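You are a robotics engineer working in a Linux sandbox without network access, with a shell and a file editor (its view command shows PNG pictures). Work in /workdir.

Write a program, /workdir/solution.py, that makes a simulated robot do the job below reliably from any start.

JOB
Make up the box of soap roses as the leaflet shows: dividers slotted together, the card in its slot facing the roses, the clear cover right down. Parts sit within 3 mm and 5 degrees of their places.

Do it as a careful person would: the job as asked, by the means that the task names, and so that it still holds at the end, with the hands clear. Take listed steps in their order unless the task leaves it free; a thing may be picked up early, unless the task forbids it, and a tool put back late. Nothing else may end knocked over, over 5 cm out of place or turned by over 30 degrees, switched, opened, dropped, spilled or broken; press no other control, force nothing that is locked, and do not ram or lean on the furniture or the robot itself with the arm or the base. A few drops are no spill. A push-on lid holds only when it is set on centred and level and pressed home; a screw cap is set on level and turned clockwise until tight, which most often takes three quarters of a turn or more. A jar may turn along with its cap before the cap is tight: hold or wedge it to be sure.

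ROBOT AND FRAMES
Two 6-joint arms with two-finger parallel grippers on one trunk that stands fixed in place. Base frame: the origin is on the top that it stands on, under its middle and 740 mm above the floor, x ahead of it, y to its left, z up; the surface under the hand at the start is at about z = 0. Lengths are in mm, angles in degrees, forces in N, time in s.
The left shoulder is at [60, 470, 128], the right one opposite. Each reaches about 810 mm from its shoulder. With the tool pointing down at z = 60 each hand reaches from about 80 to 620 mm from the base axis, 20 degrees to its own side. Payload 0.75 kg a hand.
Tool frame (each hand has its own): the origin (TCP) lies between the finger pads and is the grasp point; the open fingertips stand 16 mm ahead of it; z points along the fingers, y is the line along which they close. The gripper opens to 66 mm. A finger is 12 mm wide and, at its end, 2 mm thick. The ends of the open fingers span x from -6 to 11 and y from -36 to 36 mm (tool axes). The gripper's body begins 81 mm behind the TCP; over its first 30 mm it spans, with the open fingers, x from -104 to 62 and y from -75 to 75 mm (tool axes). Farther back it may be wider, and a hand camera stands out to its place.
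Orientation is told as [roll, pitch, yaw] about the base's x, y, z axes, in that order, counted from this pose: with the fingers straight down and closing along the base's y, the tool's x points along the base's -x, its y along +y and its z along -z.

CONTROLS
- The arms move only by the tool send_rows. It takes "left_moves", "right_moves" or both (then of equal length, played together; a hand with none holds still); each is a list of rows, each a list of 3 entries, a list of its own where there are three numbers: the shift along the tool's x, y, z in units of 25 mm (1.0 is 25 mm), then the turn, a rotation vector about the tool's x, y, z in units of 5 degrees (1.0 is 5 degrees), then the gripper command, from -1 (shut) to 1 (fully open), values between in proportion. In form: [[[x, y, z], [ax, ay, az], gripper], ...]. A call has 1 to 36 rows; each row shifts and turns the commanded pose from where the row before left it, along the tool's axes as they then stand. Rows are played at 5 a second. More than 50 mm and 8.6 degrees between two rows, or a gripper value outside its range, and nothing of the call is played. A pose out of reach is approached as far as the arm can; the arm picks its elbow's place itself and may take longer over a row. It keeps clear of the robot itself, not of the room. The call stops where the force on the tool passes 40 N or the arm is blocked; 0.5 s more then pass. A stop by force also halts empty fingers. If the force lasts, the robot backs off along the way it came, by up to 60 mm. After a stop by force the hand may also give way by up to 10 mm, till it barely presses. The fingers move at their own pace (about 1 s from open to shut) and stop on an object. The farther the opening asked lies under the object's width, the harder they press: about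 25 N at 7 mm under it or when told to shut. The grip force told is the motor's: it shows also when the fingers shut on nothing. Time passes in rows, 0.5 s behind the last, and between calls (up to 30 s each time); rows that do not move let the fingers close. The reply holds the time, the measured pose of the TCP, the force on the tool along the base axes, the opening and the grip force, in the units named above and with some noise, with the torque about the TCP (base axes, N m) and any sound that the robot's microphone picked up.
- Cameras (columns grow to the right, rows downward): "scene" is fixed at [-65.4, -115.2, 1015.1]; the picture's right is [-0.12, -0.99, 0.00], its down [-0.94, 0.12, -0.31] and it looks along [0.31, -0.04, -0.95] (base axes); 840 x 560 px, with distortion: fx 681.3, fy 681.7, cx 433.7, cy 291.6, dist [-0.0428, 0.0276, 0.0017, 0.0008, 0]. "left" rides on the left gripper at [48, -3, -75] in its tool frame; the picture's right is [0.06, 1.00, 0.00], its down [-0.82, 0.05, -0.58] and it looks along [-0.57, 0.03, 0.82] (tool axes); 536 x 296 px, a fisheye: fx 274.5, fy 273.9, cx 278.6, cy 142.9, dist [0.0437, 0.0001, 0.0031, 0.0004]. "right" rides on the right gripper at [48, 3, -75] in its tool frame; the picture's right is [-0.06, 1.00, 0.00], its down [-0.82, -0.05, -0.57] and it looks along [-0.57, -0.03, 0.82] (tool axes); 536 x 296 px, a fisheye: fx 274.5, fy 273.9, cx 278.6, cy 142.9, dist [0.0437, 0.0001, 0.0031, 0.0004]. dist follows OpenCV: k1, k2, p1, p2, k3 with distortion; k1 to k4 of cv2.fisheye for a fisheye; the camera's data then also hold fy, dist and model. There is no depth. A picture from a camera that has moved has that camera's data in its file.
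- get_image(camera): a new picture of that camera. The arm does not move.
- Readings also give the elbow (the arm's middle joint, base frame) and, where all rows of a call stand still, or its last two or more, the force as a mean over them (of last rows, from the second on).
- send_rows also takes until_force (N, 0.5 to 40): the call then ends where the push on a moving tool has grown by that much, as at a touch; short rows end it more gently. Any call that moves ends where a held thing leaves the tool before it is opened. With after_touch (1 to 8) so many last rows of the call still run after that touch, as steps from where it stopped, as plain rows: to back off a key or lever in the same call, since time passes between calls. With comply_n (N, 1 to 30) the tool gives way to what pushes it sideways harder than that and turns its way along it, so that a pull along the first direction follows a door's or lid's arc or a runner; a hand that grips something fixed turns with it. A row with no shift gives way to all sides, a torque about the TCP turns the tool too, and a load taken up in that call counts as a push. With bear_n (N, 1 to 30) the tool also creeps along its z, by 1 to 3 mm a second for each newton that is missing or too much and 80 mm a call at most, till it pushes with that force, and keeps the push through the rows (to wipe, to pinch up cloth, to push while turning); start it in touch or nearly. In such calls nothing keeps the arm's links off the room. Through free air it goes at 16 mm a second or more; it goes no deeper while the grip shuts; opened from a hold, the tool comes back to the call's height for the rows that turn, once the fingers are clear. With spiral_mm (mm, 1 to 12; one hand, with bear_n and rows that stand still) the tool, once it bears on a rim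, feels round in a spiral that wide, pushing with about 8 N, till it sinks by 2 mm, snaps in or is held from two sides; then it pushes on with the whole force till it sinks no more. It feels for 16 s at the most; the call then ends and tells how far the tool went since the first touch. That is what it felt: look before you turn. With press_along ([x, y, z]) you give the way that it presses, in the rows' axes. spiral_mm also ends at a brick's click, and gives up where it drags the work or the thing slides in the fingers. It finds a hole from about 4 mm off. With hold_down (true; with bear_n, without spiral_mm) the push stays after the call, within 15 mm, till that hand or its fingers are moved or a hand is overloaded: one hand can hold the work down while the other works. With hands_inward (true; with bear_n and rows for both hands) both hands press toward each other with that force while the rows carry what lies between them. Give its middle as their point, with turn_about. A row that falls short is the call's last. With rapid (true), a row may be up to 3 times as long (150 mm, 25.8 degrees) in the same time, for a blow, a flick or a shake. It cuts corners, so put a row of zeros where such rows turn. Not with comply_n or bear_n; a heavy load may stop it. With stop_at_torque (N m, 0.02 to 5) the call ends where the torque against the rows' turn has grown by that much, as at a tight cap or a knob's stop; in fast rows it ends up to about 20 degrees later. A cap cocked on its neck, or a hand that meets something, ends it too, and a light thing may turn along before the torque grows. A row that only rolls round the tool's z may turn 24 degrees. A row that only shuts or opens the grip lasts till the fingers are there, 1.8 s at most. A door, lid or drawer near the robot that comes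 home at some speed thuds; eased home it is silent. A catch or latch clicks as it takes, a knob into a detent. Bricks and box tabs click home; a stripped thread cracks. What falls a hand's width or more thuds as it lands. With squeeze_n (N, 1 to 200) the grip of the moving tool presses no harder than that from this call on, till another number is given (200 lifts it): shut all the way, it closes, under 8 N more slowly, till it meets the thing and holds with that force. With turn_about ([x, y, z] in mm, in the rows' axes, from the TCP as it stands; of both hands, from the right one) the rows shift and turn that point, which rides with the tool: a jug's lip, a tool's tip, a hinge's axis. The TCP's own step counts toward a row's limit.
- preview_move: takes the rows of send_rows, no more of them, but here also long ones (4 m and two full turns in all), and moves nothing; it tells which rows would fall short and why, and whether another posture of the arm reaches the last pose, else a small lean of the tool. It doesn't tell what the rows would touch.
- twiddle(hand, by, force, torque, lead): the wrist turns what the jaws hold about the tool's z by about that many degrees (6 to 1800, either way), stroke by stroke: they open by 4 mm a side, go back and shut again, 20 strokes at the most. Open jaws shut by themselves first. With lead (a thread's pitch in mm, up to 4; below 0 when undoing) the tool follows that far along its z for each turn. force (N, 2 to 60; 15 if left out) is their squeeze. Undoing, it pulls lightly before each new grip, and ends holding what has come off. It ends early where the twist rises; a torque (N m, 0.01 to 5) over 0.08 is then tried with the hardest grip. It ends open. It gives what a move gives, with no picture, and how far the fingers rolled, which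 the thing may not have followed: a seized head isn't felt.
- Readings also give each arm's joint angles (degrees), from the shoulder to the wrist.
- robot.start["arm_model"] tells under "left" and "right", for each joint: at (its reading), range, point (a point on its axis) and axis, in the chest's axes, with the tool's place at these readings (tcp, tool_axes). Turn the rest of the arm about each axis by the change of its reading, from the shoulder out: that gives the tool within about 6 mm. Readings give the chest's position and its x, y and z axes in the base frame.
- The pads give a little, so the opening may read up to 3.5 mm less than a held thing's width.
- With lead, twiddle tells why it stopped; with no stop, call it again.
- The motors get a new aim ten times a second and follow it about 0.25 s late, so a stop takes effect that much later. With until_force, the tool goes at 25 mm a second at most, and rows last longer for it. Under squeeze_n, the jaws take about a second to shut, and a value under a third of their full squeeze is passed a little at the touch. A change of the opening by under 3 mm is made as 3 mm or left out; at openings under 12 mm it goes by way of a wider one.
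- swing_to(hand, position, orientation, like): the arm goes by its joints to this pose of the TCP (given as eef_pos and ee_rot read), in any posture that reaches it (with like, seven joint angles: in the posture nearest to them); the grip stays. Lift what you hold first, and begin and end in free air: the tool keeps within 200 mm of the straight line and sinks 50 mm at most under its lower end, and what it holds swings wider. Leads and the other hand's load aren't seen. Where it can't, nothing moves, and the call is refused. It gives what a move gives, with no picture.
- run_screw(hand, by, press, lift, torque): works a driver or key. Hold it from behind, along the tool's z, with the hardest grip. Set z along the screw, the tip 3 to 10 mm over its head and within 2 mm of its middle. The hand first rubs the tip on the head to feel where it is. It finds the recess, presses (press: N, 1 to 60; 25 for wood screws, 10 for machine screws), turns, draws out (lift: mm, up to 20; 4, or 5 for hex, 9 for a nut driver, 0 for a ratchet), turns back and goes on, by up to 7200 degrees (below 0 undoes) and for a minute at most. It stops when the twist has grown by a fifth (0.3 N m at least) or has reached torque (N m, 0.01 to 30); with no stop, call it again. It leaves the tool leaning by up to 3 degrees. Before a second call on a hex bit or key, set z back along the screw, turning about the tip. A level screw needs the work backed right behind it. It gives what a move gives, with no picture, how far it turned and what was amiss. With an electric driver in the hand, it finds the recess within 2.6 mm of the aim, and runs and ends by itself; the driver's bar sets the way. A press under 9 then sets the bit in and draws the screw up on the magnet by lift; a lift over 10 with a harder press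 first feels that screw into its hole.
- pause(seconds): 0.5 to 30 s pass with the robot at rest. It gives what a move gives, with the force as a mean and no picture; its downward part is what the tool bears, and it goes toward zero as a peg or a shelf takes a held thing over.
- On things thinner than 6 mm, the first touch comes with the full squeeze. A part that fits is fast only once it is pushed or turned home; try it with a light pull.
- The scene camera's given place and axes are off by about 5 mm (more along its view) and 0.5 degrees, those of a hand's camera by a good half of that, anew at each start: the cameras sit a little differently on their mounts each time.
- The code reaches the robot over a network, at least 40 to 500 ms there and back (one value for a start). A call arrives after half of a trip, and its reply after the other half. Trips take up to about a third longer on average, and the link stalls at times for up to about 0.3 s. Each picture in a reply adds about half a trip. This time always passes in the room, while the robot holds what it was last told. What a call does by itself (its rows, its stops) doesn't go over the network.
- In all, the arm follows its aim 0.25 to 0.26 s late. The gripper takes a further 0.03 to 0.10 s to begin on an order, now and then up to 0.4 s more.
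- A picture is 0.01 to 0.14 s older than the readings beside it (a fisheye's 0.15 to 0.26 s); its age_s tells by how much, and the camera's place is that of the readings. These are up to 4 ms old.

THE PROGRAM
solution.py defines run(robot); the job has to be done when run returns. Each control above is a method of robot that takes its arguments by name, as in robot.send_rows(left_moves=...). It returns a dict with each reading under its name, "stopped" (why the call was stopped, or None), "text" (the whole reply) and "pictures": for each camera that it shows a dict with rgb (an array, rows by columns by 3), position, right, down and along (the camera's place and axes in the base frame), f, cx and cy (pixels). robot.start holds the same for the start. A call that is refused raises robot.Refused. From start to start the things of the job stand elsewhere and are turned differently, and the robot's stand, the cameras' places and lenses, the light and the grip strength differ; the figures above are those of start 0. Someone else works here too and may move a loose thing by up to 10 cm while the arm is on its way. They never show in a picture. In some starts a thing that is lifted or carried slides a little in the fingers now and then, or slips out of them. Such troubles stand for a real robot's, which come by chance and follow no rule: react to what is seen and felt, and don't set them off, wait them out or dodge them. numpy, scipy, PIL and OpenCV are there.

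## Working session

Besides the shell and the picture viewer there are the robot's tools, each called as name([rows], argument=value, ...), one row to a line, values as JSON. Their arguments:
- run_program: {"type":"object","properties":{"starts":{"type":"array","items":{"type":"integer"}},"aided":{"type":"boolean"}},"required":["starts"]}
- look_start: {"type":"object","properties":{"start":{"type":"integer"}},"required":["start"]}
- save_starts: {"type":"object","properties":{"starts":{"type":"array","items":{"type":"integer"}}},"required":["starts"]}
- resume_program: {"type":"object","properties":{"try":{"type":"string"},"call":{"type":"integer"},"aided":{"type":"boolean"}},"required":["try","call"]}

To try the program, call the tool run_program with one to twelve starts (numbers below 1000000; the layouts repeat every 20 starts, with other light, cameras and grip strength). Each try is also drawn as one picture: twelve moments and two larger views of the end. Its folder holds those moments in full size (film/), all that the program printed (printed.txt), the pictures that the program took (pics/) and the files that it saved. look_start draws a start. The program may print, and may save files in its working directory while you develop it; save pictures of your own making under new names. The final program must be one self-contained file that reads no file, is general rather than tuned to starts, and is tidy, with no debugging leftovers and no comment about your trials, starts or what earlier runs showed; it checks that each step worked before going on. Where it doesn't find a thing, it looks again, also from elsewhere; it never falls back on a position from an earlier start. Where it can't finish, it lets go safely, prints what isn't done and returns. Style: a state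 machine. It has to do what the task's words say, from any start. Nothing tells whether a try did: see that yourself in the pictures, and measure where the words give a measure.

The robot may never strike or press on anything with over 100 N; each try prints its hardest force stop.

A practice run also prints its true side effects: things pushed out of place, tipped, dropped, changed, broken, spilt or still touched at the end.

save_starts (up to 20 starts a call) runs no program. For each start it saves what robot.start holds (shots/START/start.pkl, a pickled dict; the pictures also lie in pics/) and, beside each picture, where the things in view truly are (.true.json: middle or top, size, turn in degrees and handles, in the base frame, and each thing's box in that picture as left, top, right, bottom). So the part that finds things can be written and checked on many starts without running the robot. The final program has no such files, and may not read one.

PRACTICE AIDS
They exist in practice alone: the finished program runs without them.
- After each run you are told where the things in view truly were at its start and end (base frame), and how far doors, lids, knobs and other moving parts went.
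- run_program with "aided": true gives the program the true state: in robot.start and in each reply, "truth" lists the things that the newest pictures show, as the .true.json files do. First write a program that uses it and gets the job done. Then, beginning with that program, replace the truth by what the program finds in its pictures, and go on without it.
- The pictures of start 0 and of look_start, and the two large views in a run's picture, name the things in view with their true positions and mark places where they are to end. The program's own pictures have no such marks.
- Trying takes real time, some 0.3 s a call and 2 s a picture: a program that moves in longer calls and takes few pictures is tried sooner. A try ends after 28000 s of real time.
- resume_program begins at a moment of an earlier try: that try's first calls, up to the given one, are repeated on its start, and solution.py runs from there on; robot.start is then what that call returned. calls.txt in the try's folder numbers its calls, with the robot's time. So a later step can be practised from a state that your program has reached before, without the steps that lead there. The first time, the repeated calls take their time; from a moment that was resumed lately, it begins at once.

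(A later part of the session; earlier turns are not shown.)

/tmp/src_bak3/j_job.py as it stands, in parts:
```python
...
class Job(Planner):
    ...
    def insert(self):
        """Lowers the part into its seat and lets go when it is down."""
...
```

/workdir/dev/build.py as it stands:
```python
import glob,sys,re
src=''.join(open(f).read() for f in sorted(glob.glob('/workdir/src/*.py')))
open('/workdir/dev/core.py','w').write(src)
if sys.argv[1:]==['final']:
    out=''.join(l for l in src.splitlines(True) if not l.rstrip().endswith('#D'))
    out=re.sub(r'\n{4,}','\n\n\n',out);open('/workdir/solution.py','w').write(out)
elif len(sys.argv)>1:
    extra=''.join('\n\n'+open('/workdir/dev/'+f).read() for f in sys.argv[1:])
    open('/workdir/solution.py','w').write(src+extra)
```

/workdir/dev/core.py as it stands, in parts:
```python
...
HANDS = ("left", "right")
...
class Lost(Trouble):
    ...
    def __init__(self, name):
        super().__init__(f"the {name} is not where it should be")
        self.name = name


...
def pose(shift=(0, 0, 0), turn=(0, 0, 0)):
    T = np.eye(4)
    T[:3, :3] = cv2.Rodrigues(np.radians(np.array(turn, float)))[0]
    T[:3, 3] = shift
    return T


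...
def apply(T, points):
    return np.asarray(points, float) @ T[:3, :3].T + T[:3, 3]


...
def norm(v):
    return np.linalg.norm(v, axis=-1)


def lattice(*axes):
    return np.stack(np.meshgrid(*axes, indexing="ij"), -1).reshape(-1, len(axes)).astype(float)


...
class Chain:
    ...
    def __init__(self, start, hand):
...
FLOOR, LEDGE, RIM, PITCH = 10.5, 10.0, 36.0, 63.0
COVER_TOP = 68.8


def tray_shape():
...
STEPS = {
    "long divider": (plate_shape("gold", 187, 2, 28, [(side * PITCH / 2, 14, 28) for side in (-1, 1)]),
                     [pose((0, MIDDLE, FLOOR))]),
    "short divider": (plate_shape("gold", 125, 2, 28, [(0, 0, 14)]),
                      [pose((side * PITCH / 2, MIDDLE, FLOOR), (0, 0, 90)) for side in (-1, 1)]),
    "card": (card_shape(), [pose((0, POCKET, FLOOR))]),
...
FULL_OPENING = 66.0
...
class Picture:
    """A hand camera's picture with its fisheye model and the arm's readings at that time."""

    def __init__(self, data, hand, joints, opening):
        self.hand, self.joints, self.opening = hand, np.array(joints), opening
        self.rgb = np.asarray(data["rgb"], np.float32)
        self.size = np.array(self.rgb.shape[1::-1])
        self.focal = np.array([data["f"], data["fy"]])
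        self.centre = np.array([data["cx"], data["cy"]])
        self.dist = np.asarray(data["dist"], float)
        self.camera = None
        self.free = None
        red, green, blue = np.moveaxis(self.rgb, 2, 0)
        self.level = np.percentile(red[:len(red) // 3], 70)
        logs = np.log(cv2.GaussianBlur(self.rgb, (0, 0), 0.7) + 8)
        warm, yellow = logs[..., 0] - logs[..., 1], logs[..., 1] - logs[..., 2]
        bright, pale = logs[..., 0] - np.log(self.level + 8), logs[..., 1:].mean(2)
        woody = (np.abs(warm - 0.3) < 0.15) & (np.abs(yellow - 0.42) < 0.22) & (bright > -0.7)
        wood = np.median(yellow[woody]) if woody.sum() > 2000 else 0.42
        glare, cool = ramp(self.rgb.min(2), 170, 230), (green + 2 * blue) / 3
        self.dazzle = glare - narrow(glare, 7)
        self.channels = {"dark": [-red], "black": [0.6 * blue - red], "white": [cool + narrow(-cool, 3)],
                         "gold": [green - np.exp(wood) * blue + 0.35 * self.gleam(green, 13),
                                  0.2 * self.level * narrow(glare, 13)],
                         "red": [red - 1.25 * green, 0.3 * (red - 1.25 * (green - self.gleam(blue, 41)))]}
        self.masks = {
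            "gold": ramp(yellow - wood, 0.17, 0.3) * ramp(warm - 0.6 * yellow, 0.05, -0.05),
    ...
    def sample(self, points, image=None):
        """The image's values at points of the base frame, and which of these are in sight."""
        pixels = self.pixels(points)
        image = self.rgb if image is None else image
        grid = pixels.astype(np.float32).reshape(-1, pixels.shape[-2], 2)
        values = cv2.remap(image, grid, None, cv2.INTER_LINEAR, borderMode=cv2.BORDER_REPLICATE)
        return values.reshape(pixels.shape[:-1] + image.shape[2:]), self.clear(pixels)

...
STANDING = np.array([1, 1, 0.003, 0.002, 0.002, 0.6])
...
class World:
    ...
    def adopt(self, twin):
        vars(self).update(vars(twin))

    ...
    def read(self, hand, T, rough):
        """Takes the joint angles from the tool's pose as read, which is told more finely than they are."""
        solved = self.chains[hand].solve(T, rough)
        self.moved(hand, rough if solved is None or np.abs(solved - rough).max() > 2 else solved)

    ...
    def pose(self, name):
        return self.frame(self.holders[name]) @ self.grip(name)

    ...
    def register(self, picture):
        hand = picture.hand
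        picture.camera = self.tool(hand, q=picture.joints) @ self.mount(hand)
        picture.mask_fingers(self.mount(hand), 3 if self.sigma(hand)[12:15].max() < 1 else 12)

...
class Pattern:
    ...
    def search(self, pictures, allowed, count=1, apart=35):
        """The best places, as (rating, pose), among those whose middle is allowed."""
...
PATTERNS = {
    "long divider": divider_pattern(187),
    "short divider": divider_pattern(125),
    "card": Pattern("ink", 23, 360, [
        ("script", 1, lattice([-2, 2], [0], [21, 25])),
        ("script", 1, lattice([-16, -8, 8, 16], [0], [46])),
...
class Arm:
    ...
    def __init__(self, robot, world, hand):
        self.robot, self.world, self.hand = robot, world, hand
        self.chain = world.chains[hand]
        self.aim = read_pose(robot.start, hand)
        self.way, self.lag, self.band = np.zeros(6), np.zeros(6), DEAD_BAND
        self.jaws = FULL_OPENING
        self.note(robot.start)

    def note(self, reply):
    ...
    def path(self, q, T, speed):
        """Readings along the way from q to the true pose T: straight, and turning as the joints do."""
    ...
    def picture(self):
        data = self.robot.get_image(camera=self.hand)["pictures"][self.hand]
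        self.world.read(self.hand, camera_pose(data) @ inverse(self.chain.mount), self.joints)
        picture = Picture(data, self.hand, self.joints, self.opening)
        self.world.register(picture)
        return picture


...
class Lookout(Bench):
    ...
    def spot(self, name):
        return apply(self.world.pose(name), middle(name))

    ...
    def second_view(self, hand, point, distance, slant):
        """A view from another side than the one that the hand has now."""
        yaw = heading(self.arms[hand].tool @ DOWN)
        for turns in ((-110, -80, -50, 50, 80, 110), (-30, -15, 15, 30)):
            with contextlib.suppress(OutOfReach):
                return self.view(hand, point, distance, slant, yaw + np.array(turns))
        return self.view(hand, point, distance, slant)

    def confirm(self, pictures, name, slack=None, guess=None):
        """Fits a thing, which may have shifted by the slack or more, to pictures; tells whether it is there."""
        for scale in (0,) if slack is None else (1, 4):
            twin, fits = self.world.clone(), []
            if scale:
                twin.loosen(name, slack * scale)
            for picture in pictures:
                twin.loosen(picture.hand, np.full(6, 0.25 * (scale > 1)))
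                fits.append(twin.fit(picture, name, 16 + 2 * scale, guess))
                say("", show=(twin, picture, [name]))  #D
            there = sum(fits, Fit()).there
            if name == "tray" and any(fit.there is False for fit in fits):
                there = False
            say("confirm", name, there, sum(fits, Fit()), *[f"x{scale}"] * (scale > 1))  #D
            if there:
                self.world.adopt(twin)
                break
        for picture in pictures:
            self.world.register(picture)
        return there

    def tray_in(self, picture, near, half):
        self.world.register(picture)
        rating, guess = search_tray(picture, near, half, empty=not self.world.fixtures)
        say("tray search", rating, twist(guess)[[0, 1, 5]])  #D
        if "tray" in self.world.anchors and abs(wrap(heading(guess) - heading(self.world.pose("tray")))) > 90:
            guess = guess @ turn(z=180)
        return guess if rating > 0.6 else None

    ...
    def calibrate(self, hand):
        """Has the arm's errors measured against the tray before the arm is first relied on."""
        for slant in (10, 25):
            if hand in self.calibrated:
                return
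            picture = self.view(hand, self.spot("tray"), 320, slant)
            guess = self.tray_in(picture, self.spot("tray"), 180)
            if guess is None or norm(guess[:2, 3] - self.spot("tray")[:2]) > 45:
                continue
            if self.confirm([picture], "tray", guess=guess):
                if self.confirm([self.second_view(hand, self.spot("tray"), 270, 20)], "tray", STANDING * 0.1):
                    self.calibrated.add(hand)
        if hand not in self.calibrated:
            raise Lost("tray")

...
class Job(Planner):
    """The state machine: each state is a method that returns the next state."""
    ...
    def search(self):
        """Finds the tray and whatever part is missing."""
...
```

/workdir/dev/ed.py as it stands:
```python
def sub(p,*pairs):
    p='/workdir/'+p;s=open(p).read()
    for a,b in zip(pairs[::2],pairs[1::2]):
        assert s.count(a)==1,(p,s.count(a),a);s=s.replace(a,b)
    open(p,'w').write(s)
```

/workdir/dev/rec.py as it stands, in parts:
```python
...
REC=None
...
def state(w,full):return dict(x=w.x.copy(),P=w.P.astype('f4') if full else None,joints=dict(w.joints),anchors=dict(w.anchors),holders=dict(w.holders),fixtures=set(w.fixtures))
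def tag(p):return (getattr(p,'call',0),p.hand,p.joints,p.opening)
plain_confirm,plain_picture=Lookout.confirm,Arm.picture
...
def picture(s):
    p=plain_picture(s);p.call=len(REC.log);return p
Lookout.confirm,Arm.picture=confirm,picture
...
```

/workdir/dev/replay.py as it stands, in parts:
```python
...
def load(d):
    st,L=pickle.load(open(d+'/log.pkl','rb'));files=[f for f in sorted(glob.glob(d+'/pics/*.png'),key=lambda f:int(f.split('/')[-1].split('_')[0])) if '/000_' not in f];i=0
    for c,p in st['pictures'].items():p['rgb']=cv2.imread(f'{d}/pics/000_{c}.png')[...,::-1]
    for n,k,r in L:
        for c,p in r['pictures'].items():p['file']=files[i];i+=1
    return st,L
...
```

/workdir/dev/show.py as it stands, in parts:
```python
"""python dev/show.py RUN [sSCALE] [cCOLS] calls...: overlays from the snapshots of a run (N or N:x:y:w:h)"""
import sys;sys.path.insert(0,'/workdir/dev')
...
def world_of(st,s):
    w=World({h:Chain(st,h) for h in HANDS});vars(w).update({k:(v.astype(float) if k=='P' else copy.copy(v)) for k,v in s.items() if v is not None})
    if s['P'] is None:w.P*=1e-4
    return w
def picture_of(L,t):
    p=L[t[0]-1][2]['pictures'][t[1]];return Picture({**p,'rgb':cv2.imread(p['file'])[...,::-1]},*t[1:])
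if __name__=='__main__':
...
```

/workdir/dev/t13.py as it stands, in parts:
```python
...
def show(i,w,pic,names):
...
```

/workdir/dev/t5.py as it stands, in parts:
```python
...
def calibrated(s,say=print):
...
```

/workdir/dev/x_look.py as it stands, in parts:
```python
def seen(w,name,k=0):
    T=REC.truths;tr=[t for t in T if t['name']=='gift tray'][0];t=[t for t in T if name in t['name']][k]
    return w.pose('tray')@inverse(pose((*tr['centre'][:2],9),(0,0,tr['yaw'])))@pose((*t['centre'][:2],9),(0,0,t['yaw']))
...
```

View /workdir/dev/a.png

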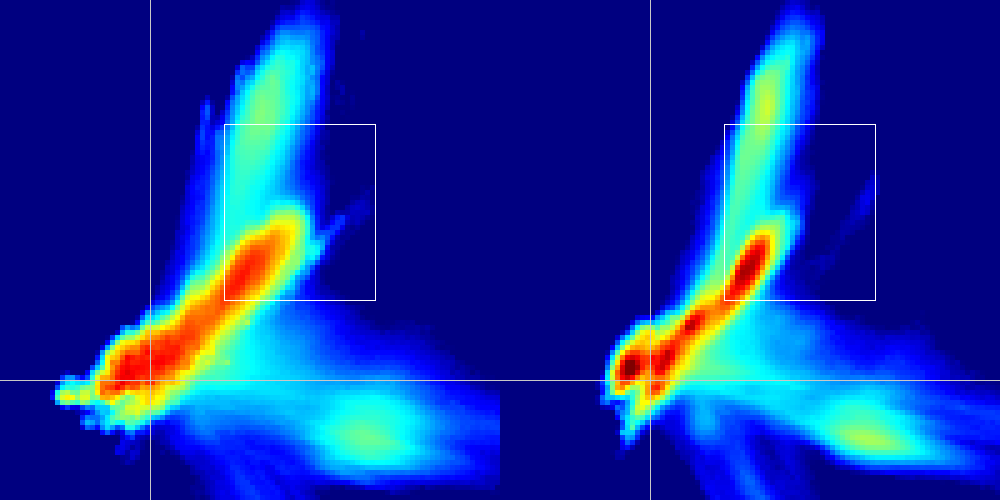

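```bash
cd /workdir && export OMP_NUM_THREADS=1 OPENBLAS_NUM_THREADS=1 && cp dev/core.py /tmp/core_old.py && python - <<'E'
import sys;sys.path.insert(0,'dev')
from ed import sub
sub('src/c_vision.py','''    def __init__(self, data, hand, joints, opening):''','''    def __init__(self, data, hand, joints, opening, gains):''',
'''np.asarray(data["rgb"], np.float32)''','''np.asarray(data["rgb"] * gains, np.float32)''',
'''        woody = (np.abs(warm - 0.3) < 0.15) & (np.abs(yellow - 0.42) < 0.22) & (bright > -0.7)
        wood = np.median(yellow[woody]) if woody.sum() > 2000 else 0.42''','''        woody = (np.abs(warm - 0.24) < 0.1) & (np.abs(yellow - 0.32) < 0.12) & (bright > -0.7)
        wood = np.median(yellow[woody]) if woody.sum() > 2000 else 0.28''')
sub('src/f_arm.py','''        self.jaws = FULL_OPENING
''','''        self.jaws = FULL_OPENING
        self.gains = np.ones(3)     # its camera's white balance
''','''self.joints, self.opening)''','''self.joints, self.opening, self.gains)''')
sub('src/h_lookout.py','''        self.world.adopt(twin)
        self.calibrated.add(hand)
        return True
''','''        self.world.adopt(twin)
        self.balance(hand, [first, second])
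        return True

    def balance(self, hand, pictures):
        """Ends a hand's calibration by taking out its camera's colour cast, as the empty tray's floor shows it."""
        if hand not in self.calibrated:
            floor = apply(self.world.pose("tray"), lattice(np.arange(-60, 61, 8), np.arange(-36, 37, 8), [FLOOR]))
            colours = np.vstack([rgb[seen] for rgb, seen in (picture.sample(floor) for picture in pictures)])
            self.arms[hand].gains = np.clip(CREAM * np.median(colours[:, 1:2] / (colours + 1e-3), 0), 0.8, 1.25)
            self.calibrated.add(hand)
            say("gains", hand, self.arms[hand].gains)  #D
''','''                if self.confirm([self.second_view(hand, self.spot("tray"), 270, 20)], "tray", STANDING * 0.1):
                    self.calibrated.add(hand)
''','''                second = self.second_view(hand, self.spot("tray"), 270, 20)
                if self.confirm([second], "tray", STANDING * 0.1):
                    self.balance(hand, [picture, second])
''')
sub('src/b_models.py','''COVER_TOP = 68.8
''','''COVER_TOP = 68.8
CREAM = np.array([1.083, 1.0, 0.869])   # the colour of the tray's floor
''')
sub('dev/rec.py',"p.joints,p.opening)","p.joints,p.opening,p.gains)","p.call=len(REC.log);","p.call=len(REC.log);p.gains=s.gains;")
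sub('dev/show.py',"[...,::-1]},*t[1:])","[...,::-1]},*(t+(np.ones(3),))[1:5])")
E
python dev/build.py; cat > dev/t53.py <<'E'
import os,sys,glob,pickle,re;sys.path.insert(0,'/workdir/dev');sys.path.insert(0,'/tmp')
from show import *
import core_old as O
part=int(sys.argv[1]);seen=set();runs=[]
for d in sorted(glob.glob('/workdir/runs/02[2347]*'))[::-1]:
    s=d.split('start')[1]
    if s not in seen:seen.add(s);runs.append(d)
for d in runs[part::2]:
    st,L=load(d);S=[s for s in pickle.load(open(d+'/snaps.pkl','rb')) if s[0]=='post']
    end=int(re.search(r'\[(\d+)\] search (?:cover|long)',open(d+'/debug.txt').read())[1]);S=[s for s in S if s[1]<=end];w=world_of(st,S[-1][2])
    T={s[3][0][0]:s[3][0] for s in S};j=Job.__new__(Job);j.world=w;j.calibrated=set();j.arms={h:type('A',(),{})() for h in HANDS}
    P={c:picture_of(L,t) for c,t in T.items()}
    for p in P.values():w.register(p)
    say=lambda *a,**k:None;C.say=say
    for h in HANDS:j.balance(h,[p for p in P.values() if p.hand==h][:2])
    use=[c for c in T if c not in [k for k in T if T[k][1]=='left'][:2]+[k for k in T if T[k][1]=='right'][:1]];out=[]
    for M,extra in ((O,lambda h:()),(C,lambda h:(j.arms[h].gains,))):
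        Q=[]
        for c in use:
            p=L[c-1][2]['pictures'][T[c][1]];q=M.Picture({**p,'rgb':cv2.imread(p['file'])[...,::-1]},*T[c][1:4],*extra(T[c][1]));w.register(q);Q.append(q)
        row=[]
        for kind,(sh,seats) in STEPS.items():
            tr=np.array([t['centre'][:2] for t in st['truth'] if all(k in t['name'] for k in kind.split())])
            f=M.PATTERNS[kind].search(Q,lambda pl:(pl[:,0]>70)&(pl[:,0]<500),len(seats))
            row.append(min([r*(1 if len(tr)==0 or norm(tr-U[:2,3]).min()<20 else -1) for r,U in f],default=0))
        out.append(row)
    print(d[-8:],np.round(out[0],2),np.round(out[1],2),j.arms['left'].gains.round(2),j.arms['right'].gains.round(2),flush=True)
E
(python dev/t53.py 0 > /tmp/a0.txt 2>&1 &  python dev/t53.py 1 > /tmp/a1.txt 2>&1; wait); cat /tmp/a0.txt /tmp/a1.txt
```

```text
start238 [0.99 0.99 0.8  0.96 1.   0.94] [0.99 0.99 0.8  0.96 1.   0.94] [0.97 1.   1.01] [1. 1. 1.]
start231 [1.   0.97 0.96 0.94 0.98 0.89] [0.99 0.98 0.96 0.94 0.98 0.91] [1.02 1.   0.94] [1.02 1.   0.97]
start227 [0.96 0.95 0.89 0.94 1.   0.96] [0.96 0.95 0.89 0.95 1.   0.94] [0.97 1.   0.98] [0.96 1.   1.01]
start225 [0.94 0.82 0.91 0.97 1.   0.95] [0.94 0.82 0.91 0.96 1.   0.96] [1.02 1.   0.97] [1.01 1.   1.01]
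start223 [0.99 1.   0.94 0.92 0.91 0.98] [0.98 1.   0.93 0.91 0.97 0.93] [0.94 1.   1.06] [0.93 1.   1.05]
start221 [0.98 1.   0.94 0.92 0.95 0.81] [0.99 1.   0.94 0.92 0.96 0.88] [1.   1.   0.95] [1.03 1.   0.93]
start120 [0.93 0.84 0.81 0.96 1.   0.86] [0.93 0.86 0.81 0.97 1.   0.76] [0.97 1.   1.  ] [0.95 1.   0.99]
start114 [0.99 0.97 0.9  0.96 1.   1.  ] [0.98 0.98 0.89 0.96 1.   0.97] [0.95 1.   1.02] [0.95 1.   1.03]
start110 [0.95 0.92 0.95 0.96 0.99 0.98] [0.96 0.94 0.93 0.96 1.   0.99] [1.03 1.   0.95] [1.03 1.   0.94]
start108 [0.99 1.   0.91 0.95 0.98 0.86] [0.99 1.   0.91 0.96 0.99 0.69] [0.98 1.   1.04] [0.98 1.   1.03]
start106 [0.99 0.97 1.   0.95 1.   0.97] [0.99 0.97 1.   0.94 1.   0.94] [0.97 1.   1.04] [0.96 1.   1.06]
start103 [0.99 1.   0.93 0.9  0.92 0.96] [0.99 1.   0.93 0.92 0.95 0.95] [0.95 1.   1.08] [0.97 1.   1.07]
_start99 [0.92 0.88 0.86 0.97 1.   0.76] [0.93 0.88 0.86 0.96 1.   0.86] [1.02 1.   0.99] [1.03 1.   0.97]
_start97 [ 0.95 -0.82  0.86  0.97  1.    1.  ] [ 0.95 -0.82  0.87  0.97  1.    1.  ] [0.95 1.   1.09] [1.   1.   1.03]
_start95 [0.98 0.94 0.9  0.95 0.99 0.94] [0.98 0.96 0.91 0.96 0.99 0.96] [1.07 1.   0.94] [1.02 1.   0.97]
_start93 [0.96 0.92 1.   0.95 0.99 0.94] [0.96 0.93 1.   0.96 0.99 0.96] [1.01 1.   0.97] [1.02 1.   0.96]
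_start91 [0.97 0.89 0.84 0.96 0.98 0.99] [0.97 0.89 0.88 0.97 0.98 0.98] [0.97 1.   0.97] [0.99 1.   0.98]
start101 [0.96 1.   0.91 0.91 0.97 0.97] [0.99 1.   0.9  0.94 0.99 0.97] [1.11 1.   0.92] [1.03 1.   0.95]
_start90 [0.95 0.96 0.97 0.96 0.98 0.97] [0.96 0.98 0.97 0.96 0.99 0.99] [1.04 1.   0.93] [1.03 1.   0.94]
_start87 [0.92 0.89 0.89 0.95 0.99 0.9 ] [0.92 0.89 0.89 0.95 0.99 0.9 ] [0.93 1.   1.03] [1.   1.   1.01]
_start83 [0.97 1.   0.71 0.94 0.99 0.68] [0.98 1.   0.71 0.94 0.99 0.66] [1.02 1.   0.96] [0.96 1.   0.96]
_start81 [0.97 1.   0.99 0.91 0.96 0.9 ] [0.97 1.   0.99 0.91 0.96 0.88] [0.97 1.   1.02] [0.97 1.   1.02]
_start78 [0.97 0.95 0.7  0.96 0.98 0.99] [0.97 0.95 0.71 0.96 0.98 0.99] [0.96 1.   1.01] [1.01 1.   0.99]
_start66 [0.99 0.99 1.   0.96 0.99 0.99] [0.99 0.99 1.   0.96 0.99 0.99] [0.96 1.   1.04] [1.01 1.   1.  ]
start233 [ 0.9  -0.79  0.84  0.96  1.    1.  ] [ 0.91 -0.79  0.79  0.96  1.    1.  ] [1.02 1.   0.97] [1.02 1.   0.97]
start228 [0.99 1.   0.97 0.94 0.94 0.98] [0.99 1.   0.97 0.95 0.99 0.86] [0.97 1.   1.02] [0.91 1.   1.01]
start226 [0.44 0.66 0.99 0.86 1.   0.58] [0.98 0.91 0.99 0.96 1.   0.99] [1.04 1.   0.97] [1.13 1.   0.94]
start224 [0.99 0.98 0.94 0.97 0.99 0.88] [0.99 0.98 0.94 0.96 0.99 0.87] [0.99 1.   1.03] [1.   1.   1.04]
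start222 [0.62 0.76 0.81 0.98 0.99 0.81] [0.96 0.94 0.83 0.98 1.   1.  ] [0.99 1.   0.99] [1.09 1.   0.92]
start220 [0.93 0.82 0.99 0.96 1.   0.91] [0.93 0.82 0.99 0.96 1.   0.91] [0.97 1.   1.04] [1.   1.   1.04]
start119 [0.94 0.87 0.88 0.97 1.   0.84] [0.95 0.91 0.88 0.97 1.   0.98] [0.99 1.   0.99] [1.05 1.   0.95]
start111 [0.95 0.84 0.8  0.97 0.99 0.94] [0.95 0.84 0.83 0.97 1.   0.96] [0.99 1.   1.  ] [1.01 1.   0.97]
start109 [0.95 0.89 0.87 0.95 0.99 0.99] [0.95 0.89 0.86 0.96 0.99 0.99] [0.96 1.   1.  ] [1.   1.   0.97]
start107 [0.92 0.86 0.65 0.96 1.   0.99] [0.93 0.86 0.66 0.96 1.   0.99] [1.03 1.   1.  ] [1.03 1.   0.99]
start105 [0.99 0.95 0.96 0.95 1.   0.79] [1.   0.95 0.96 0.95 1.   0.78] [0.99 1.   1.04] [1.   1.   1.02]
start102 [0.97 0.97 1.   0.95 0.98 0.95] [0.98 0.97 1.   0.96 0.99 0.95] [0.99 1.   1.01] [0.91 1.   1.04]
_start98 [0.98 0.93 0.81 0.96 0.99 0.95] [0.99 0.93 0.82 0.97 1.   0.97] [0.99 1.   0.98] [1.03 1.   0.95]
_start96 [0.99 0.94 0.99 0.93 1.   1.  ] [0.99 0.94 0.99 0.94 0.99 1.  ] [0.98 1.   0.98] [0.96 1.   1.01]
_start94 [0.94 0.9  0.7  0.95 0.95 0.98] [0.94 0.91 0.69 0.97 1.   0.96] [0.96 1.   1.07] [0.95 1.   1.08]
_start92 [0.97 0.99 0.96 0.97 0.99 0.91] [0.97 0.99 0.97 0.96 0.99 0.91] [1.01 1.   1.08] [1.   1.   1.01]
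start104 [0.95 0.88 0.91 0.97 1.   0.96] [0.95 0.88 0.9  0.97 1.   0.96] [1.01 1.   0.98] [0.98 1.   0.99]
start100 [0.99 0.98 1.   0.96 1.   0.91] [0.99 0.98 1.   0.96 1.   0.9 ] [0.97 1.   1.06] [0.97 1.   1.05]
_start88 [0.99 1.   0.83 0.96 1.   0.78] [0.99 1.   0.83 0.96 0.99 0.76] [0.98 1.   1.02] [0.97 1.   1.01]
_start85 [1.   0.97 0.96 0.96 0.99 0.91] [1.   0.97 0.96 0.96 0.99 0.91] [0.98 1.   1.01] [1.   1.   0.98]
_start82 [0.94 0.89 0.97 0.98 1.   1.  ] [0.95 0.9  0.97 0.97 1.   1.  ] [1.02 1.   0.99] [1.03 1.   0.99]
_start80 [1.   0.99 1.   0.95 0.99 0.88] [1.   0.99 1.   0.96 1.   0.9 ] [0.98 1.   1.03] [1.02 1.   1.02]
_start75 [1.   0.96 0.89 0.96 0.98 0.87] [1.   0.96 0.89 0.96 0.98 0.86] [0.98 1.   1.02] [1. 1. 1.]
_start64 [0.99 0.86 0.92 0.97 1.   0.86] [0.99 0.86 0.92 0.97 1.   0.92] [1.06 1.   0.97] [1.03 1.   1.  ]
```

```bash
cd /workdir && ls && python dev/build.py final && python dev/lint.py && wc solution.py && ls runs | tail -5
```

```text
dev
pics
runs
shots
solution.py
src
start0
undefined set()
no such attr set()
unused {'__add__'}
long []
 2038 11612 96481 solution.py
027_start227
027_start228
027_start231
027_start233
027_start238
```

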